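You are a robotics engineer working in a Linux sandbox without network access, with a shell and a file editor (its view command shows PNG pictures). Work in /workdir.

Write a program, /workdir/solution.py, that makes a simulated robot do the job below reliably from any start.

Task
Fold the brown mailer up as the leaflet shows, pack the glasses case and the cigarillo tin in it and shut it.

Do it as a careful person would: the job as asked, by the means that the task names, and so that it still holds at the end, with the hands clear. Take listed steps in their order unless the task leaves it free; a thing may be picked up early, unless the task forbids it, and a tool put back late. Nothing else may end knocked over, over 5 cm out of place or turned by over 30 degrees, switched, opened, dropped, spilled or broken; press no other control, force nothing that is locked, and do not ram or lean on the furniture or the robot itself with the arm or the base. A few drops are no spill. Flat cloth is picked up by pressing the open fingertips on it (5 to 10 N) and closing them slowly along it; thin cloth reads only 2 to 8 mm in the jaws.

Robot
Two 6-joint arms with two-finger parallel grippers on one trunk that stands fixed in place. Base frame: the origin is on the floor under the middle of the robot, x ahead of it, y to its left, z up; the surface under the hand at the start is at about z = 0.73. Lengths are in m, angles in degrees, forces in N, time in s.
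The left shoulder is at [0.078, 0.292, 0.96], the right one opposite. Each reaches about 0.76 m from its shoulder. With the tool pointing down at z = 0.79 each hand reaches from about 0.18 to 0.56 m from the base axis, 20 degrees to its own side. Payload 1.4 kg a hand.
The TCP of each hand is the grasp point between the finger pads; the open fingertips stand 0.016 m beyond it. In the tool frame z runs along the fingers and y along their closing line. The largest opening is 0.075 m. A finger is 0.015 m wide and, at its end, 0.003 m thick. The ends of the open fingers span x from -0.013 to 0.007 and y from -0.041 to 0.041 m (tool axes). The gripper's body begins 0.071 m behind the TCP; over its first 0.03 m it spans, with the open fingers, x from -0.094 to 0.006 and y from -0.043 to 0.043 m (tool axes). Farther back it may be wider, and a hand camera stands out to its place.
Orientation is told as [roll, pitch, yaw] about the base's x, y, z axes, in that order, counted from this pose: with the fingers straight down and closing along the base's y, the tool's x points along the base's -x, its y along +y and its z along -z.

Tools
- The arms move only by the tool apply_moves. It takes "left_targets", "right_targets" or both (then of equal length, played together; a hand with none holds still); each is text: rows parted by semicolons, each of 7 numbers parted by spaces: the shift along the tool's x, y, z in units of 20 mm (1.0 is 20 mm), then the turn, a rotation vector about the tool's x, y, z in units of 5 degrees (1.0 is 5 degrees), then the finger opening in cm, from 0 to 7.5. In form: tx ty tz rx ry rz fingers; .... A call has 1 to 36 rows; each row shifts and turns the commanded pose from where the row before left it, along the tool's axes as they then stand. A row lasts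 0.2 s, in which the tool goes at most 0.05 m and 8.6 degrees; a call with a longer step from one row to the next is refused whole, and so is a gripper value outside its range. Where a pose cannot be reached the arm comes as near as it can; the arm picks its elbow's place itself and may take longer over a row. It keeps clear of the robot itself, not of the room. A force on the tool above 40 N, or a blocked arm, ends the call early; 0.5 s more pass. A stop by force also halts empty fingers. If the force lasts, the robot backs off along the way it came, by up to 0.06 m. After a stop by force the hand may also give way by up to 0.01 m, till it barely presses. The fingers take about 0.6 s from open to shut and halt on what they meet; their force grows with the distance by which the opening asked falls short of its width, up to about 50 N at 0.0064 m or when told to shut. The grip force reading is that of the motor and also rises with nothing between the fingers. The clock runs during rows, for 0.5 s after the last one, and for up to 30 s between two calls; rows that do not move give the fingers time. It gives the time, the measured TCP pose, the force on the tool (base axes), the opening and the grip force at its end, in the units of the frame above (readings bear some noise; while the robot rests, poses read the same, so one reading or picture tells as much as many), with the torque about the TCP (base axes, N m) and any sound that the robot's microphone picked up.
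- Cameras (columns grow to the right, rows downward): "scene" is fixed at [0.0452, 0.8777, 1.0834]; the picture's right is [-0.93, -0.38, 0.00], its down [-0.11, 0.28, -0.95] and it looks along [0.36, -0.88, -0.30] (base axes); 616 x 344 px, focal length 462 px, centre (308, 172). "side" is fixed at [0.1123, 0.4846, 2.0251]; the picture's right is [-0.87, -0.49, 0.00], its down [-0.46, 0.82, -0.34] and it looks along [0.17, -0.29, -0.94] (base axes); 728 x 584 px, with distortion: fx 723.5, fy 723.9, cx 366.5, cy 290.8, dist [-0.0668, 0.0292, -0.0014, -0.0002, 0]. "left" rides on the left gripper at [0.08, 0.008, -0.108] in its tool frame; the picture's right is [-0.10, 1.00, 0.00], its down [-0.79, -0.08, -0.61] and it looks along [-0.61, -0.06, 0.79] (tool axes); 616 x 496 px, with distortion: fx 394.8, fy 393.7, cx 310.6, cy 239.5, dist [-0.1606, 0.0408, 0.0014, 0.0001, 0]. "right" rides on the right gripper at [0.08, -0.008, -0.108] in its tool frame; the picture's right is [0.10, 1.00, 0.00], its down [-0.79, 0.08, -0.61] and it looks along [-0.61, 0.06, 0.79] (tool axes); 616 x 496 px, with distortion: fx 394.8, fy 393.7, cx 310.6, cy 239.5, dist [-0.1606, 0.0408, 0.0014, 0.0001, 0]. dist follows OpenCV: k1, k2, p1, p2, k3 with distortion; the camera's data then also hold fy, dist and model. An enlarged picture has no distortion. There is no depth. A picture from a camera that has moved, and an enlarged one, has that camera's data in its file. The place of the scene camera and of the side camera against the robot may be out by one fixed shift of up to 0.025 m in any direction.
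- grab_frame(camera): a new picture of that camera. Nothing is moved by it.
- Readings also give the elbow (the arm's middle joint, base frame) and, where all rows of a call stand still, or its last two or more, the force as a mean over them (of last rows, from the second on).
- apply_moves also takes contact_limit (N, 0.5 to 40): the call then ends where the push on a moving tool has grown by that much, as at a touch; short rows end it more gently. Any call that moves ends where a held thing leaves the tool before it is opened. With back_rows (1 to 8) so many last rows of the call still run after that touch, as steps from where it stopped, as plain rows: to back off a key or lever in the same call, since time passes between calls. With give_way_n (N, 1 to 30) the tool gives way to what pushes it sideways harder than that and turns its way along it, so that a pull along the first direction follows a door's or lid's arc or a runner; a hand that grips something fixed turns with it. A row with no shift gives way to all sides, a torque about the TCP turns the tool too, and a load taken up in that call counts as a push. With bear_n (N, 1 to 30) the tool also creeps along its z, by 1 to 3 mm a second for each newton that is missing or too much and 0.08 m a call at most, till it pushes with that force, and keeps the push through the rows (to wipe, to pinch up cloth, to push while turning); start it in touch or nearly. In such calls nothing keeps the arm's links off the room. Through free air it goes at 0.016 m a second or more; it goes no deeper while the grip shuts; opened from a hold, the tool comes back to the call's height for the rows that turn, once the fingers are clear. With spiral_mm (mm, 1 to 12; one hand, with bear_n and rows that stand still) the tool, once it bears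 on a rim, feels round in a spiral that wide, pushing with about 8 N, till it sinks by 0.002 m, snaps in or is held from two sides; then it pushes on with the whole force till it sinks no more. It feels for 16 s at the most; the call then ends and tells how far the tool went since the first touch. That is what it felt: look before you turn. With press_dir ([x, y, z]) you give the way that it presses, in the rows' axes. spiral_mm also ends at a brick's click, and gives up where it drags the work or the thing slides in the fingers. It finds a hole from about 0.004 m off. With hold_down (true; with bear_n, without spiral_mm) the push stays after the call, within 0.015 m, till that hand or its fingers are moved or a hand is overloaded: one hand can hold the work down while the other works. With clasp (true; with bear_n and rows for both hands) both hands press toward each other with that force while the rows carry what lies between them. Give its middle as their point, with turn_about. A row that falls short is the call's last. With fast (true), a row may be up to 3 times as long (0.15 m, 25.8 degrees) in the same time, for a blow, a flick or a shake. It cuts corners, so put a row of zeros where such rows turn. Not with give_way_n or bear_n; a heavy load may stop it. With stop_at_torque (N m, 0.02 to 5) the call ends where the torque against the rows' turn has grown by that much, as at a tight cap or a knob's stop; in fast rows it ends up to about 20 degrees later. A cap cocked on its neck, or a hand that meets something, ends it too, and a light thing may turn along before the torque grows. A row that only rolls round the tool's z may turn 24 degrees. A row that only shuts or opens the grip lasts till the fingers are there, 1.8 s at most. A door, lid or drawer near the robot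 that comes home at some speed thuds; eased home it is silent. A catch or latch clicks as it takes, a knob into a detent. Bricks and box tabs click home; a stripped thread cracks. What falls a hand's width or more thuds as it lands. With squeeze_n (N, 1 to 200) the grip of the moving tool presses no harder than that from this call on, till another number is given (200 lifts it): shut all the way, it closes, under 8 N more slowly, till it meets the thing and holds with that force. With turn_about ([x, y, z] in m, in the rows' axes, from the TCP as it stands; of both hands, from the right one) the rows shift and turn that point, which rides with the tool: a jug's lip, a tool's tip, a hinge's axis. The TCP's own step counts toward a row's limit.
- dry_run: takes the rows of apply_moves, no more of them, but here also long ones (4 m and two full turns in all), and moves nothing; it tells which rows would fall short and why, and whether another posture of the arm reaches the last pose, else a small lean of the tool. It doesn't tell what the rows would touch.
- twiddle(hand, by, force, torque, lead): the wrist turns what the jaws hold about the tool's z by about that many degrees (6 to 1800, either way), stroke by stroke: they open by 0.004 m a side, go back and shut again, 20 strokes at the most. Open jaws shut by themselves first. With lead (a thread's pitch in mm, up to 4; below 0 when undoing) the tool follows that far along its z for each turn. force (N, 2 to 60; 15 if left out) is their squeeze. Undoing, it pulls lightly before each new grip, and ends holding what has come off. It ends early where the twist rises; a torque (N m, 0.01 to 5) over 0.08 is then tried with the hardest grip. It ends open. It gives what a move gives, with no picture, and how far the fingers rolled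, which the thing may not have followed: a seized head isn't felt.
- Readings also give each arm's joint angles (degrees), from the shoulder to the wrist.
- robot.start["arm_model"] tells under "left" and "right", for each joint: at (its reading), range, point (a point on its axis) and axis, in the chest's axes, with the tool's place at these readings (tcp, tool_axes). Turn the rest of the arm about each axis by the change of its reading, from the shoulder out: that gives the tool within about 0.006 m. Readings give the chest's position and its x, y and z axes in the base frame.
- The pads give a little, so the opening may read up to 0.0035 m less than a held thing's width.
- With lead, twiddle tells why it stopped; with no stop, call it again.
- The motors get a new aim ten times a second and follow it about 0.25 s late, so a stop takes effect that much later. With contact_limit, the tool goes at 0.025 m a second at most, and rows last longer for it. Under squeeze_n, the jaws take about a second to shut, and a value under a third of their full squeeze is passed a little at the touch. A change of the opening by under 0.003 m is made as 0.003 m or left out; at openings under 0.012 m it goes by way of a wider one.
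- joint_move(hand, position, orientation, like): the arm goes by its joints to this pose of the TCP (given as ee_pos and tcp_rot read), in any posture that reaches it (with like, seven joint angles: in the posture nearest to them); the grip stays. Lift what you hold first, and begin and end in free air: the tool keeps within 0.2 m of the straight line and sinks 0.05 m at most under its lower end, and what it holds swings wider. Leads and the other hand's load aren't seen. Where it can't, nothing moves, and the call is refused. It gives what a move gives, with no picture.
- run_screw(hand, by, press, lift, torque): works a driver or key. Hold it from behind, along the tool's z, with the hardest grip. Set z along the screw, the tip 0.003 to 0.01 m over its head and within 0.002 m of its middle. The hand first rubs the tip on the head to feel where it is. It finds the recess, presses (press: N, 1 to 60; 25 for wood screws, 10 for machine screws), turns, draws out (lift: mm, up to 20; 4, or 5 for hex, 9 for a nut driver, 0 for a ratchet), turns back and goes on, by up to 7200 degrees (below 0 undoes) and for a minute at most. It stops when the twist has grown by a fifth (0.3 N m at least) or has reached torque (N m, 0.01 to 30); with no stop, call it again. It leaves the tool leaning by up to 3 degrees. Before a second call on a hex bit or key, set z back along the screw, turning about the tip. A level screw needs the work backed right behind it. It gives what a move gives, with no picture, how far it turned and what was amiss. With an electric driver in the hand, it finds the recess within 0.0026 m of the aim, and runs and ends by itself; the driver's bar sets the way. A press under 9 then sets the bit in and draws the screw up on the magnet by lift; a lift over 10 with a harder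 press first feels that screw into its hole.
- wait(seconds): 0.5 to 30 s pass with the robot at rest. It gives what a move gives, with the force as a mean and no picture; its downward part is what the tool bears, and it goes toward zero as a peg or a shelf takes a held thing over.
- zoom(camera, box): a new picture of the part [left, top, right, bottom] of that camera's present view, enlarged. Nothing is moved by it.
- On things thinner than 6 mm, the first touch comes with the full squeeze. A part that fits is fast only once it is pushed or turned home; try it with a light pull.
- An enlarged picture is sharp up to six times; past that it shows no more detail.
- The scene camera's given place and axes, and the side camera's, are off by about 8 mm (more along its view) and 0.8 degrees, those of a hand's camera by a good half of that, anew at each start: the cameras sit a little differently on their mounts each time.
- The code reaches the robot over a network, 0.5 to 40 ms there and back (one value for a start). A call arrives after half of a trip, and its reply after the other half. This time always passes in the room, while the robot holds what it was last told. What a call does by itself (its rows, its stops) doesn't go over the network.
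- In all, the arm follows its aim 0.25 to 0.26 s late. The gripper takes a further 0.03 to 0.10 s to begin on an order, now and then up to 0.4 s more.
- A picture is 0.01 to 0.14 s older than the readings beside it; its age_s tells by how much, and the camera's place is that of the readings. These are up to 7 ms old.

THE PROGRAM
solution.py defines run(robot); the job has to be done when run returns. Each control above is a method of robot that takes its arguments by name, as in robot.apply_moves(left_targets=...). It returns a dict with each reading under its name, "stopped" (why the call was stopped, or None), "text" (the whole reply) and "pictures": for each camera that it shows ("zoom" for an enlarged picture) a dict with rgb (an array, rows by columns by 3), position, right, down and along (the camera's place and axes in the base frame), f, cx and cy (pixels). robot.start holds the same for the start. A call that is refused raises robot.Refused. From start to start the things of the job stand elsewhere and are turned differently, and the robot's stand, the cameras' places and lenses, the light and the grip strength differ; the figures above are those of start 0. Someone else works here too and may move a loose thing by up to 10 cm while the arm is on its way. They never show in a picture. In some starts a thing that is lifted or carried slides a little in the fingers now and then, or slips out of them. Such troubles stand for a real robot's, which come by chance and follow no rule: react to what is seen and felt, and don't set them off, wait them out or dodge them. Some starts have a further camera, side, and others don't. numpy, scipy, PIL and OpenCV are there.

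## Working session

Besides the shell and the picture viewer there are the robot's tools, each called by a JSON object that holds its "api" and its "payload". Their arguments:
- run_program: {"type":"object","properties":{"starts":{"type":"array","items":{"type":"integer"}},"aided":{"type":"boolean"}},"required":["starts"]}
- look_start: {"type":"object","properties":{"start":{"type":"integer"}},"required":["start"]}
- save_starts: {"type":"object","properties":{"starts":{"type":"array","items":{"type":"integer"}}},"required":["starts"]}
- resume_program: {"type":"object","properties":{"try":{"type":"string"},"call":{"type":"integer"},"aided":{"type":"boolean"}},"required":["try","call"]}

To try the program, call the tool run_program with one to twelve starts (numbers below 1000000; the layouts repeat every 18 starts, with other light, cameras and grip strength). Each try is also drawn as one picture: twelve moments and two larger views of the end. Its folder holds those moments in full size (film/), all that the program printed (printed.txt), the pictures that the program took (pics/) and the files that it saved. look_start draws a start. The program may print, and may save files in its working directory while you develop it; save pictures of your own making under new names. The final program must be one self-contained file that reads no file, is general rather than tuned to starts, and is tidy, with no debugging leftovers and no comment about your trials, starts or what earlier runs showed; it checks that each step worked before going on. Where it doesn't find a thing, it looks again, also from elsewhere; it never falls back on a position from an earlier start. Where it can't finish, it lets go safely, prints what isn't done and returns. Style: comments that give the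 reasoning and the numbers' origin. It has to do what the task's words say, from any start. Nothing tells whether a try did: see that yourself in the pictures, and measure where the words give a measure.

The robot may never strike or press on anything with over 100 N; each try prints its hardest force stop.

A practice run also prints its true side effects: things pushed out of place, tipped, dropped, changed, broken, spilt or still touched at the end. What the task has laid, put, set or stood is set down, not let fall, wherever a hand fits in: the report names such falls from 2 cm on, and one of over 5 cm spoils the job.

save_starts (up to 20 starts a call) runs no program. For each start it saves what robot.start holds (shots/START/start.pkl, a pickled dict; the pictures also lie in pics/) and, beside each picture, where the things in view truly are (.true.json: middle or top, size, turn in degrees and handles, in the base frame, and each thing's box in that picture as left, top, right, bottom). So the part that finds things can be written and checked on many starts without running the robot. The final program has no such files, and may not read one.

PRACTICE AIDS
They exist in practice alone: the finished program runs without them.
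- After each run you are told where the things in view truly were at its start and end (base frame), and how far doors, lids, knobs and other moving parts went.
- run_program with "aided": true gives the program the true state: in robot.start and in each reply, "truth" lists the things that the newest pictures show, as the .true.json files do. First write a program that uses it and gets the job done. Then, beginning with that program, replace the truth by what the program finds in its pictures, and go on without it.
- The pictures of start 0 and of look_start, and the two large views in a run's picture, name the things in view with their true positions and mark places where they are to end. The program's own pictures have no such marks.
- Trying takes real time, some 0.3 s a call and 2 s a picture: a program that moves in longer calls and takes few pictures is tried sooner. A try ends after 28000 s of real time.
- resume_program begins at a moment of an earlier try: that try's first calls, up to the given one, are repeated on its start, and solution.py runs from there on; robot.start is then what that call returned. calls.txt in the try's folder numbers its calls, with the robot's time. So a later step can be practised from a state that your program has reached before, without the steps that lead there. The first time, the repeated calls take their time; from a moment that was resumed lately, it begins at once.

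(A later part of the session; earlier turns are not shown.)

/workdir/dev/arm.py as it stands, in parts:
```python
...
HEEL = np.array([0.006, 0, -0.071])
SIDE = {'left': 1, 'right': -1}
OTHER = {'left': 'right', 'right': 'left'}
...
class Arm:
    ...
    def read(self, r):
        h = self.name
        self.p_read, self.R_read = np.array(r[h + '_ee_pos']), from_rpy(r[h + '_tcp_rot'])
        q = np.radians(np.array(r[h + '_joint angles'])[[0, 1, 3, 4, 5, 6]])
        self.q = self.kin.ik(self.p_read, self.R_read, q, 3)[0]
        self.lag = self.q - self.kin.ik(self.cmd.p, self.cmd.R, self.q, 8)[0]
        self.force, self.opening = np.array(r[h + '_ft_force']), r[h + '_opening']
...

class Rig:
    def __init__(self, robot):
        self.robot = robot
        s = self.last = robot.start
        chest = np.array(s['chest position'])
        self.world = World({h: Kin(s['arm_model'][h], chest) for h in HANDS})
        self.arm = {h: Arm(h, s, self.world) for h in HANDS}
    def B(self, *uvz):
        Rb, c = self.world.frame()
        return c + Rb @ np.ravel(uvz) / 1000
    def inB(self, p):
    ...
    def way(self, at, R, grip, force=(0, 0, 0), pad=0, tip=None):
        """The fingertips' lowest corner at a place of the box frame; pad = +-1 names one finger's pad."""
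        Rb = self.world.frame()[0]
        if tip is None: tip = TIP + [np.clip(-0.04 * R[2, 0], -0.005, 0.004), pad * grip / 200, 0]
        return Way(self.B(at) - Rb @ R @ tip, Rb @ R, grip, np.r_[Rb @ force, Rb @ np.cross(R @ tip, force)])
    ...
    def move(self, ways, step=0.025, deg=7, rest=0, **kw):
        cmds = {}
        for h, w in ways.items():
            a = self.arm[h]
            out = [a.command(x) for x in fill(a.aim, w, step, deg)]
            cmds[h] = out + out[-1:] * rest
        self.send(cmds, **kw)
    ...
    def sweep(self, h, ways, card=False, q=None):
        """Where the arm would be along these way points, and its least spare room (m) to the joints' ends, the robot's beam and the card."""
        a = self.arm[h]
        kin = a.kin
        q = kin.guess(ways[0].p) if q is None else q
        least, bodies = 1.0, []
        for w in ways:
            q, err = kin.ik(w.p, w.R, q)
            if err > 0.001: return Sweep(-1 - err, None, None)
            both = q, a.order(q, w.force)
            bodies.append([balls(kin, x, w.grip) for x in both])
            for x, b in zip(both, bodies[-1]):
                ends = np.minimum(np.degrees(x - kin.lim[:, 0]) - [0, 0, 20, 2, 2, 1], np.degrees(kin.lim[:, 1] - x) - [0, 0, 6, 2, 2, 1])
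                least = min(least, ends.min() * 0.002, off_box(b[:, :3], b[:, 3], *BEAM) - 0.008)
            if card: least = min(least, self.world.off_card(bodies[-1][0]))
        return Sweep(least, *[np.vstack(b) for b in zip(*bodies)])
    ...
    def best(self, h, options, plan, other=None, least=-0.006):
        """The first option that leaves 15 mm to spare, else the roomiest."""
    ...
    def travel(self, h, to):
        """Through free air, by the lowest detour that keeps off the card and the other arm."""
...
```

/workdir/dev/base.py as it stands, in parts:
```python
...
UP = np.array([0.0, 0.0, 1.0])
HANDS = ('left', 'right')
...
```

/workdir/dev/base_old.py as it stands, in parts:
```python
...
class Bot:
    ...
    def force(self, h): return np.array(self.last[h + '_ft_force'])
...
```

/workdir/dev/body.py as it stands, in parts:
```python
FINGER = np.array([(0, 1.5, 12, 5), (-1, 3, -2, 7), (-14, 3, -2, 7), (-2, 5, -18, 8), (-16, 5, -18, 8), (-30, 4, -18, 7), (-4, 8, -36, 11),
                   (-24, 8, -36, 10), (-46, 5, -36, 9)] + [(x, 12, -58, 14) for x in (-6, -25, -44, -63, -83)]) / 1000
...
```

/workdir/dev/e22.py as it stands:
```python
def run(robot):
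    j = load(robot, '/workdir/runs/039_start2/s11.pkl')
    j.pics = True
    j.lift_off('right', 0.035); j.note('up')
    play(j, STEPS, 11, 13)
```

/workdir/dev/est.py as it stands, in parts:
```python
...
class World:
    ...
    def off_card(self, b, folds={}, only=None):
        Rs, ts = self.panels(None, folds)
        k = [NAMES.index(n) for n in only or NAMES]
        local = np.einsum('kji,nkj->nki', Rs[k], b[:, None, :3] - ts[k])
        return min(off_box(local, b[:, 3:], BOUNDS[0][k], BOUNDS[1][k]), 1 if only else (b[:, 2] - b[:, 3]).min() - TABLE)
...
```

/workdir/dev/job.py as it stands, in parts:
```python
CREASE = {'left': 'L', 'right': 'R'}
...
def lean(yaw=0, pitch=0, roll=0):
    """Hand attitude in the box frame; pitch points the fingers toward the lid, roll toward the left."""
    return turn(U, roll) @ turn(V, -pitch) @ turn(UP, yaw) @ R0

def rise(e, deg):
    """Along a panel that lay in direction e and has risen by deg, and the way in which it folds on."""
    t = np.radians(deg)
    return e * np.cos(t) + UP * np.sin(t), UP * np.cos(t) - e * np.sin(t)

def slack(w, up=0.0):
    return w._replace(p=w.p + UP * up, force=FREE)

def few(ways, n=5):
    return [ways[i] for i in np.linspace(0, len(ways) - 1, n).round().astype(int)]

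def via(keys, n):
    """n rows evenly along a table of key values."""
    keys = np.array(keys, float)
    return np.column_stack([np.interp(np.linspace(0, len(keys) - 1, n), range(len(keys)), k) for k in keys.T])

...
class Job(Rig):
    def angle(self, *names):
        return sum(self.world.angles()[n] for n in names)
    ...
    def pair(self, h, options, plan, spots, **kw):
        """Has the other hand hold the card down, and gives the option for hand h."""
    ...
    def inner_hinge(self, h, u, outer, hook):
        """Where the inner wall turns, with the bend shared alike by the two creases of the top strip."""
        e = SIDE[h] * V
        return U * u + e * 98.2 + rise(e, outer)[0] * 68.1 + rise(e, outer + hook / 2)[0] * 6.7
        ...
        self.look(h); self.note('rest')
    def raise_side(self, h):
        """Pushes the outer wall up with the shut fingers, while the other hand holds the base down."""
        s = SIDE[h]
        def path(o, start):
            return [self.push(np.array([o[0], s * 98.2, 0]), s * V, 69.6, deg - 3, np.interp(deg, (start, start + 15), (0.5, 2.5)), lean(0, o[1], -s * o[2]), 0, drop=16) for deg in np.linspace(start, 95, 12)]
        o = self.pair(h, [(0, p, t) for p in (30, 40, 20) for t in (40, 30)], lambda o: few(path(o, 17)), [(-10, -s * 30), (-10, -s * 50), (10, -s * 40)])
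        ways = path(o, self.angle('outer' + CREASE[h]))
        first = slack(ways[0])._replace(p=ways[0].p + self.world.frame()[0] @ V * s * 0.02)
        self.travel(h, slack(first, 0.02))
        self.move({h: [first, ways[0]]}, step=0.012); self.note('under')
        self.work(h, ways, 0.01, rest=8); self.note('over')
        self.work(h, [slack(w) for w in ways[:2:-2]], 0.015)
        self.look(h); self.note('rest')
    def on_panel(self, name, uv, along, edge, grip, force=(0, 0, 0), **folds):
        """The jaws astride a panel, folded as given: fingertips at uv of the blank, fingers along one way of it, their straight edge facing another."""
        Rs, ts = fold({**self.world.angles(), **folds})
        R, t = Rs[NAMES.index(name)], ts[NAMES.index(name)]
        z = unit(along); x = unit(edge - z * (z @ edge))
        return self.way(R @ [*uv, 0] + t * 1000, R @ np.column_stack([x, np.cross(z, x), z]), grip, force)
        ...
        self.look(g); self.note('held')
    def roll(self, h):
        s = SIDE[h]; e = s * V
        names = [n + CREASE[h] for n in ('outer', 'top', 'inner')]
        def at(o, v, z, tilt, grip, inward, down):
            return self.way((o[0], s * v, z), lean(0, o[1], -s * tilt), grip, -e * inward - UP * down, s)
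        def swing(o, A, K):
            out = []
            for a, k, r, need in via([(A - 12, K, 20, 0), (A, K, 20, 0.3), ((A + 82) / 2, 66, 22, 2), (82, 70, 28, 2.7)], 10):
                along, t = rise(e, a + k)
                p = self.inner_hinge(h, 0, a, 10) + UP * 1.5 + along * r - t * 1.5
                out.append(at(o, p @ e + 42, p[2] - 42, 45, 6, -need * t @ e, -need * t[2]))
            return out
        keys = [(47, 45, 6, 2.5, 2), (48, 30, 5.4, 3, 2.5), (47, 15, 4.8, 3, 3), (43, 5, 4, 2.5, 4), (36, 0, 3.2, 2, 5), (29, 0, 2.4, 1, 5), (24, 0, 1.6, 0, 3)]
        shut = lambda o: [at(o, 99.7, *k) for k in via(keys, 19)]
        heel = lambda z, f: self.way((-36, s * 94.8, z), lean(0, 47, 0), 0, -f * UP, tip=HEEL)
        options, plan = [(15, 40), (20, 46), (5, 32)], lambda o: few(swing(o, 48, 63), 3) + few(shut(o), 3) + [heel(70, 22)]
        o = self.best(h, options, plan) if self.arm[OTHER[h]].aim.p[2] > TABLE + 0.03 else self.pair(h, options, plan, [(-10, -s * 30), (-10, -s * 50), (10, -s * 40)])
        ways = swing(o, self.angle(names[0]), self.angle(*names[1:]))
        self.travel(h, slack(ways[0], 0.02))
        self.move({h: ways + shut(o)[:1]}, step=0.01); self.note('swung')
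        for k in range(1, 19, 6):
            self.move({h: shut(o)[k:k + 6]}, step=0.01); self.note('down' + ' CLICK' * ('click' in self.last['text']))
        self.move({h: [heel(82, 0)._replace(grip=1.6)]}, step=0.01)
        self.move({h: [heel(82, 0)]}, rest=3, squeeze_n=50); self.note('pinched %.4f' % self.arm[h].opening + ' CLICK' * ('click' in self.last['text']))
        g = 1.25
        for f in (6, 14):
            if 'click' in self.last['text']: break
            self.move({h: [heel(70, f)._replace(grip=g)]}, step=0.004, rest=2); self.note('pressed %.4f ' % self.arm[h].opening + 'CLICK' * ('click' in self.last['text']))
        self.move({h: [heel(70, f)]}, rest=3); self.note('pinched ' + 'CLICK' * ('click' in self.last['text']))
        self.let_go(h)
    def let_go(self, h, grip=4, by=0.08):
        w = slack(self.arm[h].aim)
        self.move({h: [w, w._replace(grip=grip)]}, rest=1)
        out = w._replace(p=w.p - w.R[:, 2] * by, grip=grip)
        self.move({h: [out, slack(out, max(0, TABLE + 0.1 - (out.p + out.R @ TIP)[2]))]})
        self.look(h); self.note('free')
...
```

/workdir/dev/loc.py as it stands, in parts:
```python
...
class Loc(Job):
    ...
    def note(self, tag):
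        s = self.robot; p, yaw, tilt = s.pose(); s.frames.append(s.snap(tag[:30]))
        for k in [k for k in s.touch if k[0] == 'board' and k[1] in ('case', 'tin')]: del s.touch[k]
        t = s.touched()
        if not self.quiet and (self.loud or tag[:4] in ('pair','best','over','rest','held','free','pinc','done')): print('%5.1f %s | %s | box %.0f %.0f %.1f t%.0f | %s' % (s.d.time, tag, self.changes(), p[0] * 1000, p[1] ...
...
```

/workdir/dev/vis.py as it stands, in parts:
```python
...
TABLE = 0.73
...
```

View /workdir/pics/a.png

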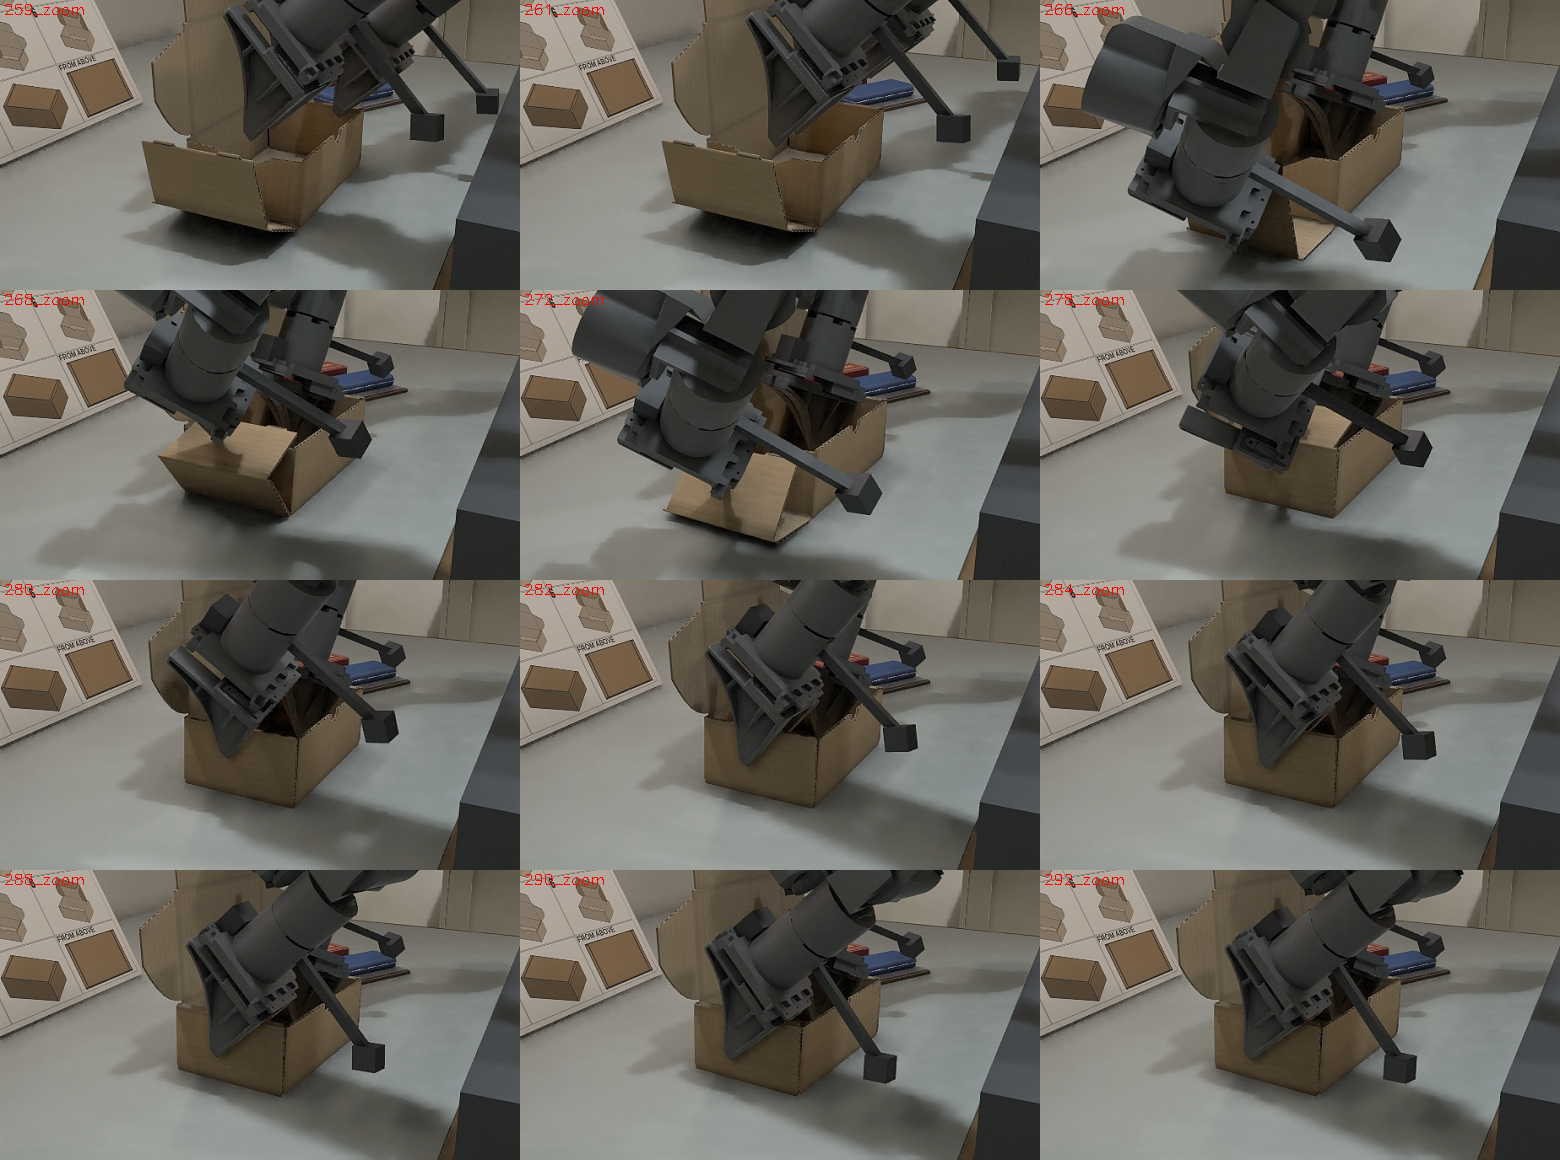

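```bash
cd /workdir/dev && python3 - <<'E'
s=open('job.py').read()
a=s.index("    def raise_side(self, h):"); b=s.index("    def on_panel(")
s=s[:a]+s[b:]
a=s.index("    def roll(self, h):"); b=s.index("    def let_go(")
s=s[:a]+'''    def roll(self, h):
        s = SIDE[h]; e = s * V
        names = [n + CREASE[h] for n in ('outer', 'top', 'inner')]
        def at(u, pitch, v, z, tilt, grip, inward, down):
            return self.way((u, s * v, z), lean(0, pitch, -s * tilt), grip, -e * inward - UP * down, s)
        def swing(o, A, K):
            out = []
            for a in np.linspace(A - 10, 82, 14):
                k, r, need = [np.interp(a, (A, A + 17, 82), x) for x in ((K, K + 8, 70), (22, 22, 28), (0.3, 2, 2.7))]
                along, t = rise(e, a + k)
                p = self.inner_hinge(h, 0, a, 10) + UP * 1.5 + along * r - t * 1.5
                span = np.clip(p[2] - 30, 0, 42)
                out.append(at(*o, p @ e + span, p[2] - span, 45, span / 7, -need * t @ e, -need * t[2]))
            return out
        def shut(o):
            keys = [(*o, 47, 45, 6, 2.5, 2), (*o, 48, 30, 5.4, 3, 2.5), (*o, 47, 15, 4.8, 3, 3), (22, 44, 43, 5, 4, 2.5, 4), (26, 47, 36, 0, 3.2, 2, 4), (26, 47, 30, 0, 2.4, 1, 2)]
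            return [at(u, pitch, 99.7, *k) for u, pitch, *k in via(keys, 16)]
        heel = lambda z, grip, down=0: self.way((-36, s * 94.8, z), lean(0, 47, 0), grip, -down * UP, tip=HEEL)
        A, K = self.angle(names[0]), self.angle(*names[1:])
        options, plan = [(15, 40), (20, 46), (5, 32)], lambda o: few(swing(o, A, K), 3) + few(shut(o), 3) + [heel(70, 0, 14)]
        o = self.best(h, options, plan) if self.arm[OTHER[h]].aim.p[2] > TABLE + 0.03 else self.pair(h, options, plan, [(-10, -s * 30), (-10, -s * 50), (10, -s * 40)])
        ways = swing(o, A, K)
        self.travel(h, slack(ways[0], 0.02)); self.note('near')
        self.move({h: ways[:7]}, step=0.01); self.note('half')
        self.move({h: ways[7:] + shut(o)[:1]}, step=0.01); self.note('swung')
        self.move({h: shut(o)[1:]}, step=0.01); self.note('down')
        self.sounds = ''
        for _ in range(3):
            self.move({h: [heel(86, 1.6), heel(90, 0)]}, rest=4, squeeze_n=50); self.note('pinched %.4f' % self.arm[h].opening)
            if self.arm[h].opening < 0.0105: break
        for f in (0, 6, 14):
            if 'click' in self.sounds: break
            self.move({h: [heel(70 if f else 82, 1.25, f)]}, step=0.004, rest=2); self.note('pressed %.4f ' % self.arm[h].opening + 'CLICK' * ('click' in self.sounds))
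        self.let_go(h)
'''+s[b:]
open('job.py','w').write(s)
s=open('arm.py').read()
s=s.replace("""        self.last = r
        for a in self.arm.values(): a.read(r)""","""        self.last = r
        self.sounds += r['text']
        for a in self.arm.values(): a.read(r)""")
s=s.replace("class Rig:\n","class Rig:\n    sounds = ''\n")
s=s.replace("""            if card: least = min(least, self.world.off_card(bodies[-1][0]))""","""            b = bodies[-1][0]
            least = min(least, self.world.off_card(b) if card else (b[2 * len(FINGER):, 2] - b[2 * len(FINGER):, 3]).min() - TABLE + 0.005)""")
open('arm.py','w').write(s)
E
cat > steps.py <<'E'
L_, R_ = HANDS
STEPS=[('back_ear',L_),('drag',L_,np.array([0.385,0.14,np.radians(-3)])),('front_wall',L_),('front_ear',L_),('side_up',L_,44,100),('back_ear',R_),('front_ear',R_),('side_up',R_,90,112),('back_wall',L_),('roll',R_),('let_go',L_),('roll',L_)]
E
cat t2.py loc.py; ls /tmp/a*.pkl; cat sim.py
```

```text
exec(open('/workdir/dev/loc.py').read()); exec(open('/workdir/dev/steps.py').read())
import sys
k0=int(sys.argv[1]) if len(sys.argv)>1 else 0
k1=int(sys.argv[2]) if len(sys.argv)>2 else 99
j=Loc(Sim(2)) if k0==0 else back('a%d'%k0); s=j.robot
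def go():
    for k,(f,*a) in list(enumerate(STEPS))[k0:k1]:
        print('--',k,f,a[0] if a else ''); getattr(j,f)(*a); keep(j,'a%d'%(k+1))
attempt(go)
s.film(([f for f in s.frames if f[3][:4] not in ('pair','best','let ','lift')]+[s.snap()])[-12:],half=0.22)
import sys, time, copy, pickle, traceback
sys.path.insert(0, '/workdir/dev')
from sim import Sim
for f in 'base vis body est arm job'.split(): exec(compile(open('/workdir/dev/%s.py' % f).read(), f, 'exec'))
np.set_printoptions(precision=1, suppress=True, linewidth=220)
LAG_GAIN = np.zeros(6); FLEX = 0
class Loc(Job):
    quiet = False; loud = False
    def __init__(self, sim, err=0):
        Job.__init__(self, sim); self.err = err
        for h in HANDS:
            self.world.x[self.world.at[h]] = 0; self.arm[h].sync(sim.start)
            sim.off[h] = err * np.radians([0.12, 0.12, 0.15, 0.25, 0.25, 0.6]) * sim.rng.normal(size=6)
        self.look()
    def look(self, h=None, *a, **k):
        s, W = self.robot, self.world
        p, yaw, tilt = s.pose(); n = s.rng.normal
        W.x[W.at['box']] = [p[0] + n() * self.err * 0.0006, p[1] + n() * self.err * 0.0006, np.radians(yaw + n() * self.err * 0.4)]
        W.x[W.at['fold']] = np.radians([a + (abs(a) > 3) * n() * self.err * 2 for a in s.angles().values()])
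    def note(self, tag):
        s = self.robot; p, yaw, tilt = s.pose(); s.frames.append(s.snap(tag[:30]))
        for k in [k for k in s.touch if k[0] == 'board' and k[1] in ('case', 'tin')]: del s.touch[k]
        t = s.touched()
        if not self.quiet and (self.loud or tag[:4] in ('pair','best','over','rest','held','free','pinc','done')): print('%5.1f %s | %s | box %.0f %.0f %.1f t%.0f | %s' % (s.d.time, tag, self.changes(), p[0] * 1000, p[1] * 1000, yaw, tilt, t))
def _ch(self):
    old = getattr(self, 'shown', {}); new = {n: a for n, a in self.robot.angles().items() if abs(a - old.get(n, 0)) > 1.5}; self.shown = {**old, **new}
    return ' '.join('%s=%.0f' % x for x in new.items())
Loc.changes = _ch
def keep(j, name): pickle.dump(j, open('/tmp/%s.pkl' % name, 'wb'))
def back(name):
    j = pickle.load(open('/tmp/%s.pkl' % name, 'rb')); j.robot.frames = []; return j
def attempt(f):
    try: f()
    except Halt as e: print('HALT', e)
def why(j, h, ways, other=None):
    kin = j.arm[h].kin; q = kin.guess(ways[0].p)
    for w in ways:
        q, err = kin.ik(w.p, w.R, q); b = balls(kin, q, w.grip)
        print('  ', h, j.inB(w.p), 'err %.3f' % err, np.degrees(q).round(), 'beam %.3f' % off_box(b[:, :3], b[:, 3], *BEAM), 'card %.3f' % j.world.off_card(b), '' if other is None else 'other %.3f' % apart(b, other))
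import mujoco
def contacts(j, pat):
    s = j.robot; f = np.zeros(6); out = []
    for i, c in enumerate(s.d.contact):
        n = s.gname[c.geom1] + '/' + s.gname[c.geom2]
        if pat in n:
            mujoco.mj_contactForce(s.m, s.d, i, f)
            if f[0] > 0.02: out.append('%s at %s n%s N%.1f T%.1f' % (n, j.inB(c.pos), (c.frame[:3] @ j.world.frame()[0] * 10).round(), f[0], np.hypot(f[1], f[2])))
    return '; '.join(out)
def trace(j, fn, t0=0, t1=1e9):
    s = j.robot
    def adv(T, aim=None):
        Sim.advance(s, T, aim)
        if t0 <= s.d.time <= t1: print('   %.1f' % s.d.time, fn())
    s.advance = adv
/tmp/a1.pkl
/tmp/a10.pkl
/tmp/a11.pkl
/tmp/a12.pkl
/tmp/a13.pkl
/tmp/a2.pkl
/tmp/a3.pkl
/tmp/a4.pkl
/tmp/a5.pkl
/tmp/a6.pkl
/tmp/a7.pkl
/tmp/a8.pkl
/tmp/a9.pkl
"""My own practice model of the cell (from my measurements), with the robot's call interface."""
import mujoco, pickle, json, glob, numpy as np, cv2
exec(open('/workdir/dev/base.py').read()); exec(open('/workdir/dev/vis.py').read())
from scipy.spatial import ConvexHull
HINGES = NAMES[1:]
LENGTH = dict(front=190, back=190, lid=175, flap=164, fear=62, bear=62, outer=118, top=112, inner=112, wing=105)
LONG = {'front': 'front wall', 'back': 'back wall', 'lid': 'lid', 'flap': 'flap'}
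for s_, n_ in (('left', 'L'), ('right', 'R')):
    LONG.update({'fear' + n_: s_ + ' front ear', 'bear' + n_: s_ + ' back ear', 'outer' + n_: s_ + ' outer wall', 'top' + n_: s_ + ' wall top', 'inner' + n_: s_ + ' inner wall', 'wing' + n_: s_ + ' lid wing'})
S = lambda a: ' '.join('%.6g' % x for x in np.ravel(a))
def boxv(x, y, z): return np.array([(a, b, c) for a in x for b in y for c in z], float)
def cyl(c, ax, r, a, b, n=10):
    ax = unit(ax); e = unit(np.cross(ax, [0.3, 0.5, 0.8])); f = np.cross(ax, e)
    return np.array([np.array(c) + ax * t + r * (e * np.cos(k) + f * np.sin(k)) for t in (a, b) for k in np.arange(n) * 2 * np.pi / n])
def finger():
    L = [(16, -6.5, 5.5, 3, 3), (-7, -28.5, 6, 6.5, 5), (-32, -52, 6, 15, 6), (-52, -79, 6, 22, 10)]
    lv = lambda z, a, b, tb, ta: [(a, 0, z), (b, 0, z), (a, ta, z), (b, tb, z)]
    return [np.array(lv(*a) + lv(*b), float) for a, b in zip(L, L[1:])] + [boxv((-94, 6), (0, 24), (-52, -69))]
class Refused(Exception): pass
class Sim:
    Refused = Refused
    def __init__(self, start=8, box=None, k=0.00126/0.262, seed=0, mu=0.5, muf=0.7, err=0.0, neg=60, lock=True):
        st = self.st = pickle.load(open('/workdir/shots/%d/start.pkl' % start, 'rb'))
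        T = {}
        for f in glob.glob('/workdir/shots/%d/pics/*.true.json' % start):
            T.update({t['name']: t for t in json.load(open(f))['things']})
        self.rng = rng = np.random.default_rng(seed)
        if 'grey parts board' not in T:
            G_ = [T[n] for n in ('glasses case', 'cigarillo tin') if n in T]
            T['grey parts board'] = dict(centre=[*np.mean([g['centre'][:2] for g in G_], 0), 0.734], size=[0.16, 0.17, 0.008], yaw=G_[0]['yaw'])
        b = T['brown mailer']; box = box or (*b['centre'][:2], b['yaw'] + 90)
        self.kin = {h: Kin(st['arm_model'][h], np.array(st['chest position'])) for h in HANDS}
        self.shape, meshes = {}, []
        def G(name, v, col, extra):
            meshes.append('<mesh name="%s" vertex="%s"/>' % (name, S(v))); self.shape[name] = (np.array(v), col)
            return '<geom name="%s" type="mesh" mesh="%s" %s/>' % (name, name, extra)
        def panel(n):
            P = PANELS[n]; poly = P['poly'].copy()
            if P['parent']:
                d = np.abs(np.cross(P['axis'], np.c_[poly, 0 * poly[:, 0]] - P['at'])[:, 2])
                out = np.cross(P['axis'], UP)[:2] * -1
                poly[d < 1e-4] += out * 0.001
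            if n.startswith('inner'): poly[:, 1] = np.clip(poly[:, 1], -0.2372, 0.2372)
            if n == 'base': poly = poly * [0.98, 0.99]
            v = np.array([(*p, z) for p in poly for z in (-HALF, HALF)])
            col = (110, 160, 205) if not n[:4] in ('fear', 'bear', 'wing') else (90, 190, 190)
            s = G(n, v, col, 'density="170" contype="1" conaffinity="7" friction="%g"' % mu)
            if P['parent']:
                kk = k * LENGTH[n.rstrip('LR')] * rng.uniform(1 - 4 * err * 0.05, 1 + 4 * err * 0.05)
                s = '<joint name="%s" pos="%s" axis="%s" stiffness="%g" damping="%g" armature="2e-5" range="%g 172"/>' % (n, S(P['at']), S(P['axis']), kk, kk * 0.04, -neg) + s
            return s + ''.join('<body name="%s">%s</body>' % (c, panel(c)) for c in NAMES if PANELS[c]['parent'] == n)
        w = '<geom name="table" type="plane" size="2 2 .1" pos="0 0 .73" friction="%g" contype="0" conaffinity="7"/>' % mu
        w += '<body name="base" pos="%g %g .7315" euler="0 0 %g"><freejoint name="box"/>%s</body>' % (*box, panel('base'))
        for n, col, m in (('grey parts board', (90, 90, 90), 0), ('glasses case', (160, 80, 30), 0.08), ('cigarillo tin', (40, 40, 190), 0.05)):
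            t = T[n]; v = boxv(*[(-s / 2, s / 2) for s in t['size']]); key = n.split()[-1]
            w += '<body name="%s" pos="%s" euler="0 0 %g">%s%s</body>' % (key, S(np.array(t['centre']) + [0, 0, 0.0005 * (m > 0)]), t['yaw'], '<freejoint/>' * (m > 0), G(key, v, col, 'mass="%g" friction=".5" contype="1" conaffinity="7"' % (m or 1)))
        w += G('beam', boxv((-0.1, 0.145), (-0.45, 0.45), (0.80, 0.89)), (70, 70, 70), 'contype="0" conaffinity="7"')
        act = eq = ''
        for i, h in enumerate(HANDS):
            K = self.kin[h]; ex = 'mass="0.02" contype="%d" conaffinity="%d" friction="%%g"' % (2 << i, 1 + (4 >> i))
            col = (75, 60, 60) if i == 0 else (60, 60, 80)
            tool = lambda v: K.p0 + np.array(v) / 1000 @ K.R0.T
            cam = boxv(*[(-12.5, 12.5)] * 3) @ turn([0, 1, 0], -38).T + [88, 8 - 16 * i, -118]
            parts = [[], [cyl(K.pt[1], K.pt[2] - K.pt[1], 0.03, 0.05, 0.26, 6)], [cyl(K.pt[3], K.pt[2] - K.pt[3], 0.03, 0.03, 0.22, 6)],
                     [cyl(K.pt[3], K.ax[3], 0.036, -0.032, 0.032), cyl(K.pt[4], K.ax[4], 0.03, -0.003, 0.052), np.r_[cyl(K.pt[4], K.ax[4], 0.025, -0.005, 0.005), cyl(K.pt[3], K.ax[4], 0.025, 0.02, 0.03)]],
                     [tool(cyl([-44, 0, 0], [0, 0, 1], 29, -130, -192))],
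                     [tool(v) for v in (boxv((-90, 4), (-43, 43), (-70, -85)), cyl([-44, 0, 0], [0, 0, 1], 29, -85, -129), boxv((-97, -75), (-13, 13), (-85, -108)), cam, boxv((-20, 80), (-4, 4), (-112, -120)))]]
            s = ''
            for j in range(6):
                kp = (80, 80, 80, 10, 10, 10)[j]; fr = kp * np.radians((0.4, 1.1, 0.75, 0.7, 0.65, 0.6)[j]) * rng.uniform(1 - 0.2 * err, 1 + 0.2 * err)
                s += '<body name="%s%d" gravcomp="1"><inertial pos="%s" mass="%g" diaginertia=".001 .001 .001"/><joint name="%s%d" pos="%s" axis="%s" armature="%g" frictionloss="%g" solreffriction=".008 1" solimpfriction=".9999 .9999 .001"/>' % (
                    h, j, S(K.pt[min(j + 1, 5)]), (0.3, 0.6, 0.5, 0.3, 0.3, 0.4)[j], h, j, S(K.pt[j]), S(K.ax[j]), 0.03 if j < 3 else 0.004, fr)
                s += ''.join(G('%s_%d%d' % (h, j, n), v, col, ex % 0.5) for n, v in enumerate(parts[j]))
                act += '<position joint="%s%d" kp="%g" kv="%g"/>' % (h, j, kp, kp * 0.1)
            for sg, nm in ((1, 'p'), (-1, 'm')):
                s += '<body name="%sf%s" gravcomp="1"><joint name="%sf%s" type="slide" axis="%s" range="-.001 .0375" armature="1" damping="60"/>' % (h, nm, h, nm, S(sg * K.R0[:, 1]))
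                s += ''.join(G('%s_f%s%d' % (h, nm, n), tool(v * [1, sg, 1]), col, ex % muf) for n, v in enumerate(finger())) + '</body>'
            act += '<position joint="%sfp" kp="30000" forcerange="-100 100"/>' % h
            eq += '<joint joint1="%sfp" joint2="%sfm" solref=".004 1" solimp=".999 .999 .001"/>' % (h, h)
            w += s + '</body>' * 6
        for sd in 'LR':
            eq += '<joint name="lock%s" joint1="inner%s" joint2="top%s" polycoef="3.1416 -1 0 0 0" active="false"/><joint name="lockb%s" joint1="outer%s" polycoef="1.5708 0 0 0 0" active="false"/>' % ((sd,) * 5)
        excl = ''.join('<exclude body1="%sfp" body2="%sfm"/>' % (h, h) for h in HANDS) + ''.join('<exclude body1="outer%s" body2="inner%s"/>' % (s, s) for s in '')
        xml = '<mujoco><option timestep=".002" integrator="implicitfast" cone="elliptic" impratio="10" tolerance="1e-7"/><default><geom solref=".008 1" solimp=".995 .999 .001"/></default><asset>%s</asset><worldbody>%s</worldbody><actuator>%s</actuator><equality>%s</equality><contact>%s</contact></mujoco>' % (''.join(meshes), w, act, eq, excl)
        m = self.m = mujoco.MjModel.from_xml_string(xml); d = self.d = mujoco.MjData(m)
        adr = lambda n: m.joint(n).qposadr[0]
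        self.hq = np.array([adr(n) for n in HINGES]); self.k0 = m.jnt_stiffness[[m.joint(n).id for n in HINGES]].copy(); self.hj = [m.joint(n).id for n in HINGES]; self.peak = np.zeros(16); self.relax = np.zeros(16)
        self.jq = {h: [adr('%s%d' % (h, j)) for j in range(6)] for h in HANDS}; self.fq = {h: [adr(h + 'fp'), adr(h + 'fm')] for h in HANDS}
        self.off = {h: np.zeros(6) for h in HANDS}
        self.cmd, self.qc, self.grip, self.squeeze = {}, {}, {}, {h: 50 for h in HANDS}
        for i, h in enumerate(HANDS):
            K = self.kin[h]; self.qc[h] = K.at.copy(); self.cmd[h] = K.fk(K.at)[:2]; self.grip[h] = 0.075
            d.qpos[self.fq[h]] = 0.0375; d.ctrl[7 * i + 6] = 0.0375
        self.faces = {}
        for n, (v, col) in self.shape.items():
            H = ConvexHull(v); fs = []
            for e in np.unique(np.round(H.equations, 4), axis=0):
                p = v[np.abs(v @ e[:3] + e[3]) < 1.5e-4]; c = p - p.mean(0)
                if len(p) < 3: continue
                a = unit(c[0]); fs.append((p[np.argsort(np.arctan2(c @ np.cross(e[:3], a), c @ a))], e[:3]))
            self.faces[n] = fs
        self.gname = [m.geom(i).name for i in range(m.ngeom)]
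        self.lock, self.frames, self.every, self.touch, self.sound = lock, [], None, {}, []
        self.advance(0.1); self.start = dict(self.reply(), arm_model=st['arm_model'], pictures={}, **{'chest position': st['chest position']})
    def __getstate__(self): return vars(self)
    def advance(self, T, aim=None):
        m, d = self.m, self.d; n = max(1, int(round(T / 0.02))); c0 = d.ctrl.copy()
        for k in range(n):
            for i, h in enumerate(HANDS):
                if aim and h in aim: d.ctrl[7 * i:7 * i + 6] = c0[7 * i:7 * i + 6] + (aim[h] - self.kin[h].at + self.off[h] - c0[7 * i:7 * i + 6]) * (k + 1) / n
                now = d.qpos[self.fq[h][0]]; g = self.grip[h] / 2 - 0.0005 * (self.grip[h] == 0); c = d.ctrl[7 * i + 6]
                d.ctrl[7 * i + 6] = max(np.clip(g, c - 0.0013, c + 0.0013), now - 2 * self.squeeze[h] / 30000 - (0.0003 if d.qvel[m.joint(h + 'fp').dofadr[0]] < -0.003 else 0))
            mujoco.mj_step(m, d, 10)
            th = np.degrees(d.qpos[self.hq]); rest = np.degrees(m.qpos_spring[self.hq])
            self.peak = np.maximum(self.peak, np.abs(th))
            fwd = np.maximum(15, 7 + 0.44 * self.peak); e = th - rest
            rev = np.minimum(fwd, 27.5); new = np.clip(rest, th - fwd, th + rev); e = th - new
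            new += (np.maximum(e - 0.87 * fwd, 0) + np.minimum(e + 0.6 * rev, 0)) * 0.02 / 1.7
            m.qpos_spring[self.hq] = np.radians(new); m.jnt_stiffness[self.hj] = self.k0 * 15 / fwd
            A = dict(zip(HINGES, th))
            for sd in 'LR':
                if self.lock and not d.eq_active[m.equality('lock' + sd).id] and abs(A['outer' + sd] - 90) < 6 and A['outer' + sd] + A['top' + sd] + A['inner' + sd] > 266:
                    d.eq_active[[m.equality('lock' + sd).id, m.equality('lockb' + sd).id]] = 1; self.sound.append('click')
            if k % 5 == 0:
                f = np.zeros(6); tot = {}
                for ci in np.nonzero((m.geom_contype[d.contact.geom1] > 1) | (m.geom_contype[d.contact.geom2] > 1) | (m.geom_bodyid[d.contact.geom1] > 1))[0]:
                    c = d.contact[ci]; mujoco.mj_contactForce(m, d, ci, f)
                    key = tuple(sorted((self.gname[c.geom1], self.gname[c.geom2]))); tot[key] = tot.get(key, 0) + f[0]
                for key, v in tot.items():
                    if v > 0.05: self.touch[key] = max(self.touch.get(key, 0), v)
            if self.every and int(round(d.time / 0.02)) % int(self.every / 0.02) == 0: self.frames.append(self.snap())
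    def snap(self, tag=''): return (self.d.time, self.d.xpos.copy(), self.d.xmat.copy(), tag)
    def angles(self): return dict(zip(HINGES, np.degrees(self.d.qpos[self.hq])))
    def pose(self, name='base'):
        b = self.d.body(name); R = b.xmat.reshape(3, 3)
        return b.xpos.copy(), np.degrees(np.arctan2(R[1, 0], R[0, 0])), np.degrees(np.arccos(min(1, R[2, 2])))
    def touched(self):
        s = ' '.join('%s/%s:%.1f' % (*k, v) for k, v in self.touch.items()).replace('left_', 'L').replace('right_', 'R'); self.touch = {}
        return s
    def reply(self, text='', stopped=None):
        r = dict(time_s=self.d.time, text=text + ' '.join(self.sound), stopped=stopped, pictures={}); self.sound = []
        for i, h in enumerate(HANDS):
            K = self.kin[h]; q = self.d.qpos[self.jq[h]] + K.at - self.off[h]; p, R, J = K.jac(q)
            w = -np.linalg.solve(J.T, self.d.actuator_force[7 * i:7 * i + 6])
            r.update({h + '_ee_pos': p, h + '_tcp_rot': to_rpy(R), h + '_ft_force': w[:3], h + '_opening': max(0, self.d.qpos[self.fq[h]].sum()), h + '_grasp_force': max(0, -self.d.actuator_force[7 * i + 6] / 2),
                      h + '_joint angles': np.degrees(np.insert(q, 2, 0))})
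        p, yaw, tilt = self.pose()
        r['truth'] = [dict(name='brown mailer', centre=list(np.round(p, 4)), yaw=round(yaw - 90, 1), tilt=round(tilt, 1))] + [dict(name='brown mailer ' + LONG[n], now=a, centre=[0, 0, 0], local=1) for n, a in self.angles().items()]
        for n, full in (('case', 'glasses case'), ('tin', 'cigarillo tin')):
            p, yaw, tilt = self.pose(n); r['truth'].append(dict(name=full, centre=list(p), yaw=yaw, tilt=tilt))
        return r
    def apply_moves(self, left_targets=None, right_targets=None, squeeze_n=None, **kw):
        rows = {h: np.array([r.split() for r in t.split(';')], float) for h, t in zip(HANDS, (left_targets, right_targets)) if t}
        text = ''
        for h in rows:
            if squeeze_n: self.squeeze[h] = min(50, squeeze_n)
        for i in range(len(next(iter(rows.values())))):
            aim = {}
            for h, r in rows.items():
                p, R = self.cmd[h]; self.cmd[h] = (p + R @ r[i, :3] * 0.02, R @ rotmat(np.radians(r[i, 3:6] * 5)))
                aim[h], e = self.kin[h].ik(*self.cmd[h], self.qc[h], 10); self.qc[h] = aim[h]; self.grip[h] = r[i, 6] / 100
                if e > 0.003: text = h + ' hand out of reach'
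            self.advance(0.2, aim)
        self.advance(0.5)
        return self.reply(text)
    def wait(self, seconds):
        self.advance(seconds); return self.reply()
    def draw(self, fr, eye, at, half, size=300):
        """Orthographic z-buffer drawing."""
        z = unit(np.array(at) - eye); x = unit(np.cross(z, UP if abs(z[2]) < 0.99 else [1, 0, 0])); C = np.stack([x, np.cross(z, x), z], 1); s = size / 2 / half
        im = np.full((size, size, 3), 235, np.uint8); zb = np.full((size, size), 1e9, np.float32)
        for n, fs in self.faces.items():
            b = self.m.geom(n).bodyid[0]; R, t = fr[2][b].reshape(3, 3), fr[1][b]
            if n == 'beam' or n[-3:] in ('_10', '_20'): continue
            for p, nr in fs:
                nc = R @ nr @ C
                if nc[2] > -0.02: continue
                P = (p @ R.T + t - at) @ C * s + [size / 2, size / 2, 0]
                lo = np.clip(np.floor(P[:, :2].min(0)).astype(int), 0, size); hi = np.clip(np.ceil(P[:, :2].max(0)).astype(int) + 1, 0, size)
                if (hi <= lo).any(): continue
                mk = np.zeros((hi[1] - lo[1], hi[0] - lo[0]), np.uint8); q = np.round((P[:, :2] - lo) * 16).astype(np.int32)
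                cv2.fillConvexPoly(mk, q, 1, shift=4); cv2.polylines(mk, [q], True, 2, shift=4)
                D = np.clip(P[0, 2] - (nc[0] * (np.arange(lo[0], hi[0])[None] - P[0, 0]) + nc[1] * (np.arange(lo[1], hi[1])[:, None] - P[0, 1])) / nc[2], P[:, 2].min(), P[:, 2].max())
                Z, I = zb[lo[1]:hi[1], lo[0]:hi[0]], im[lo[1]:hi[1], lo[0]:hi[0]]
                k = (mk > 0) & (D < Z); Z[k] = D[k]; col = np.array(self.shape[n][1]) * (0.85 + 0.35 * abs(R @ nr @ unit([-0.4, 0.3, 0.85]))) * (1.5 if '_' in n else 1)
                I[k] = np.minimum(col, 255); I[k & (mk == 2)] = col * 0.45
        cv2.putText(im, '%.1f %s' % (fr[0], fr[3]), (2, 12), 0, 0.42, (0, 0, 200), 1)
        return im
    def film(self, frames, views=((-1, 0.7, 0.7),), at=(0, 0, 0.06), half=0.2, cols=6, size=260, path='/workdir/pics/a.png'):
        b = self.m.body('base').id; rows = []
        for a in range(0, len(frames), cols):
            for e in views:
                r = []
                for fr in frames[a:a + cols]:
                    R = frames[0][2][b].reshape(3, 3); R = rotmat(UP * np.arctan2(R[1, 0], R[0, 0])); c = np.r_[frames[0][1][b][:2], 0.73] + R @ at
                    r.append(self.draw(fr, c + R @ e, c, half, size))
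                rows.append(np.hstack(r + [r[0] * 0] * (cols - len(r))))
        cv2.imwrite(path, np.vstack(rows))
```

```bash
cd /workdir/dev && ./mk.sh base.py vis.py body.py est.py arm.py job.py dbg.py steps.py e22.py; cat mk.sh
```

```text
#!/bin/bash
cd /workdir/dev; cat "$@" > ../solution.py; python3 -m py_compile ../solution.py
```

{"api": "resume_program", "payload": {"try": "039_start2", "call": 218, "aided": true}}

```text
start 2: the program ran to its end; ended at 345 s after 22 calls; force stops 0; side effects: none; picture: runs/042_start2/film.png
truly, at the start (base frame, m): brown mailer middle [0.346, 0.14, 0.731], turned -106.0 degrees; glasses case middle [0.405, -0.208, 0.748], turned -117.0 degrees; brown mailer inside top [0.35, 0.138, 0.733], turned -106.0 degrees; cigarillo tin middle [0.483, -0.248, 0.747], turned -117.0 degrees; brown mailer left outer wall middle [0.383, 0.267, 0.731], turned to -0.0 degrees (shut 90.0, open 0.0); brown mailer front wall middle [0.257, 0.165, 0.731], turned to 0.0 degrees (shut 90.0, open 0.0); brown mailer left front ear middle [0.291, 0.281, 0.731], turned to -0.0 degrees (shut 90.0, open 0.0); brown mailer back wall middle [0.435, 0.114, 0.731], turned to -0.0 degrees (shut 90.0, open 0.0); brown mailer left wall top middle [0.393, 0.303, 0.731], turned to 0.0 degrees (shut 90.0, open 0.0); brown mailer left back ear middle [0.468, 0.231, 0.731], turned to 0.0 degrees (shut 90.0, open 0.0); brown mailer left inner wall middle [0.403, 0.338, 0.731], turned to 0.0 degrees (shut 90.0, open 0.0); brown mailer right outer wall middle [0.309, 0.012, 0.731], turned to -0.0 degrees (shut 90.0, open 0.0); brown mailer right front ear middle [0.224, 0.048, 0.731], turned to -0.0 degrees (shut 90.0, open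 0.0); brown mailer right back ear middle [0.4, -0.002, 0.731], turned to 0.0 degrees (shut 90.0, open 0.0); brown mailer lid middle [0.523, 0.088, 0.731], turned to -0.0 degrees (shut 90.0, open 0.0); brown mailer left lid wing middle [0.554, 0.196, 0.731], turned to 0.0 degrees (shut 90.0, open 0.0)
truly, at the end (base frame, m): brown mailer middle [0.392, -0.018, 0.731], turned -83.0 degrees; glasses case middle [0.405, -0.208, 0.748], turned -117.0 degrees; brown mailer inside top [0.396, -0.018, 0.733], turned -83.0 degrees; cigarillo tin middle [0.483, -0.248, 0.747], turned -117.0 degrees; brown mailer left front ear middle [0.345, 0.074, 0.765], turned to 84.8 degrees (shut 90.0, open 0.0); brown mailer left inner wall middle [0.368, 0.161, 0.789], turned to 6.7 degrees (shut 90.0, open 0.0); brown mailer front wall middle [0.332, -0.026, 0.765], turned to 87.9 degrees (shut 90.0, open 0.0); brown mailer left back ear middle [0.413, 0.082, 0.765], turned to 86.3 degrees (shut 90.0, open 0.0); brown mailer left lid wing middle [0.443, 0.102, 0.857], turned to 0.0 degrees (shut 90.0, open 0.0); brown mailer left outer wall middle [0.375, 0.112, 0.742], turned to 18.0 degrees (shut 90.0, open 0.0); brown mailer left wall top middle [0.37, 0.145, 0.756], turned to 40.6 degrees (shut 90.0, open 0.0); brown mailer lid middle [0.457, -0.01, 0.857], turned to -1.8 degrees (shut 90.0, open 0.0); brown mailer back wall middle [0.452, -0.01, 0.766], turned to 87.5 degrees (shut 90.0, open 0.0); brown mailer tuck flap middle [0.464, -0.009, 0.944], turned to -0.7 degrees (shut 90.0, open 0.0); brown mailer right wall top middle [0.404, -0.113, 0.8], turned to 88.1 degrees (shut 90.0, open 0.0); brown mailer right inner wall middle [0.404, -0.109, 0.766], turned to 91.3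 degrees (shut 90.0, open 0.0)
truly, parts that move: brown mailer left outer wall turns from 90 (shut) to 0 (open) degrees: -0 at the start, -0 to 32.7 on the way, 18 at the end; brown mailer front wall turns from 90 (shut) to 0 (open) degrees: 0 at the start, 0 to 87.9 on the way, 87.9 at the end; brown mailer left front ear turns from 90 (shut) to 0 (open) degrees: -0 at the start, -0 to 85 on the way, 84.8 at the end; brown mailer back wall turns from 90 (shut) to 0 (open) degrees: -0 at the start, -0 to 87.5 on the way, 87.5 at the end; brown mailer left wall top turns from 90 (shut) to 0 (open) degrees: 0 at the start, 0 to 46.8 on the way, 40.6 at the end; brown mailer left back ear turns from 90 (shut) to 0 (open) degrees: 0 at the start, 0 to 86.7 on the way, 86.3 at the end; brown mailer left inner wall turns from 90 (shut) to 0 (open) degrees: 0 at the start, 0 to 7.9 on the way, 6.7 at the end; brown mailer right outer wall turns from 90 (shut) to 0 (open) degrees: -0 at the start, -0 to 89.6 on the way, 89.6 at the end
322.3 #219 up |  box 382 145 -1 t0 | [-20.  93.  89.] F[ 3.  1. -1.] [-33. -92. 105.] F[ 0. -0. -1.]
-- 11 roll left
322.3 #220 best 0.021 (15, 40) |  box 382 145 -1 t0 | [-20.  93.  89.] F[ 3.  1. -1.] [-33. -92. 105.] F[ 0. -0. -1.]
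326.1 #221 near | topL=42 box 383 141 -1 t0 | [ 10. 181.  48.] F[-0. -0.  0.] [-34. -94. 105.] F[-1.  0.  0.]
328.4 #223 half | topL=41 outerL=30 box 380 107 1 t2 | [ 11. 156.  52.] F[ 1.  2. -1.] [-34. -94. 105.] F[ 0. -0. -1.]
330.9 #225 swung | innerL=8 topL=47 outerL=33 box 384 25 5 t0 | [ 3. 68. 58.] F[ 1.  1. -1.] [-34. -93. 105.] F[ 1.  0. -1.]
334.5 #227 down | innerL=7 topL=41 outerL=18 box 392 -18 7 t0 | [16. 79. 19.] F[ 1. -1.  2.] [-34. -93. 106.] F[ 0. -1. -2.]
336.2 #229 pinched 0.0000 |  box 392 -18 7 t0 | [31. 90. 33.] F[-1. -1. -2.] [-34. -93. 106.] F[ 1. -0. -1.]
337.8 #231 pressed 0.0129  |  box 392 -18 7 t0 | [34. 90. 25.] F[0. 0. 1.] [-34. -93. 107.] F[ 0.  0. -2.]
339.3 #233 pressed 0.0129  |  box 392 -18 7 t0 | [21. 93.  4.] F[-3. -0.  8.] [-34. -93. 107.] F[ 0.  0. -1.]
340.8 #235 pressed 0.0129  |  box 392 -18 7 t0 | [22. 93.  4.] F[-6.  0. 18.] [-34. -93. 107.] F[ 0. -1. -1.]
344.7 #239 free |  box 392 -18 7 t0 | [  5. 255. 105.] F[ 0.  1. -1.] [-36.  76. 107.] F[ 0. -0. -1.]
SAVED s12 at call 240
```

```bash
cd /workdir/dev && sed -i 's/if self.arm\[OTHER\[h\]\].aim.p\[2\] > TABLE + 0.03 else/if self.arm[OTHER[h]].aim.force.any() else/' job.py && ./mk.sh base.py vis.py body.py est.py arm.py job.py dbg.py steps.py e22.py; grep -c "aim.force.any() else" job.py
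```

```text
1
```

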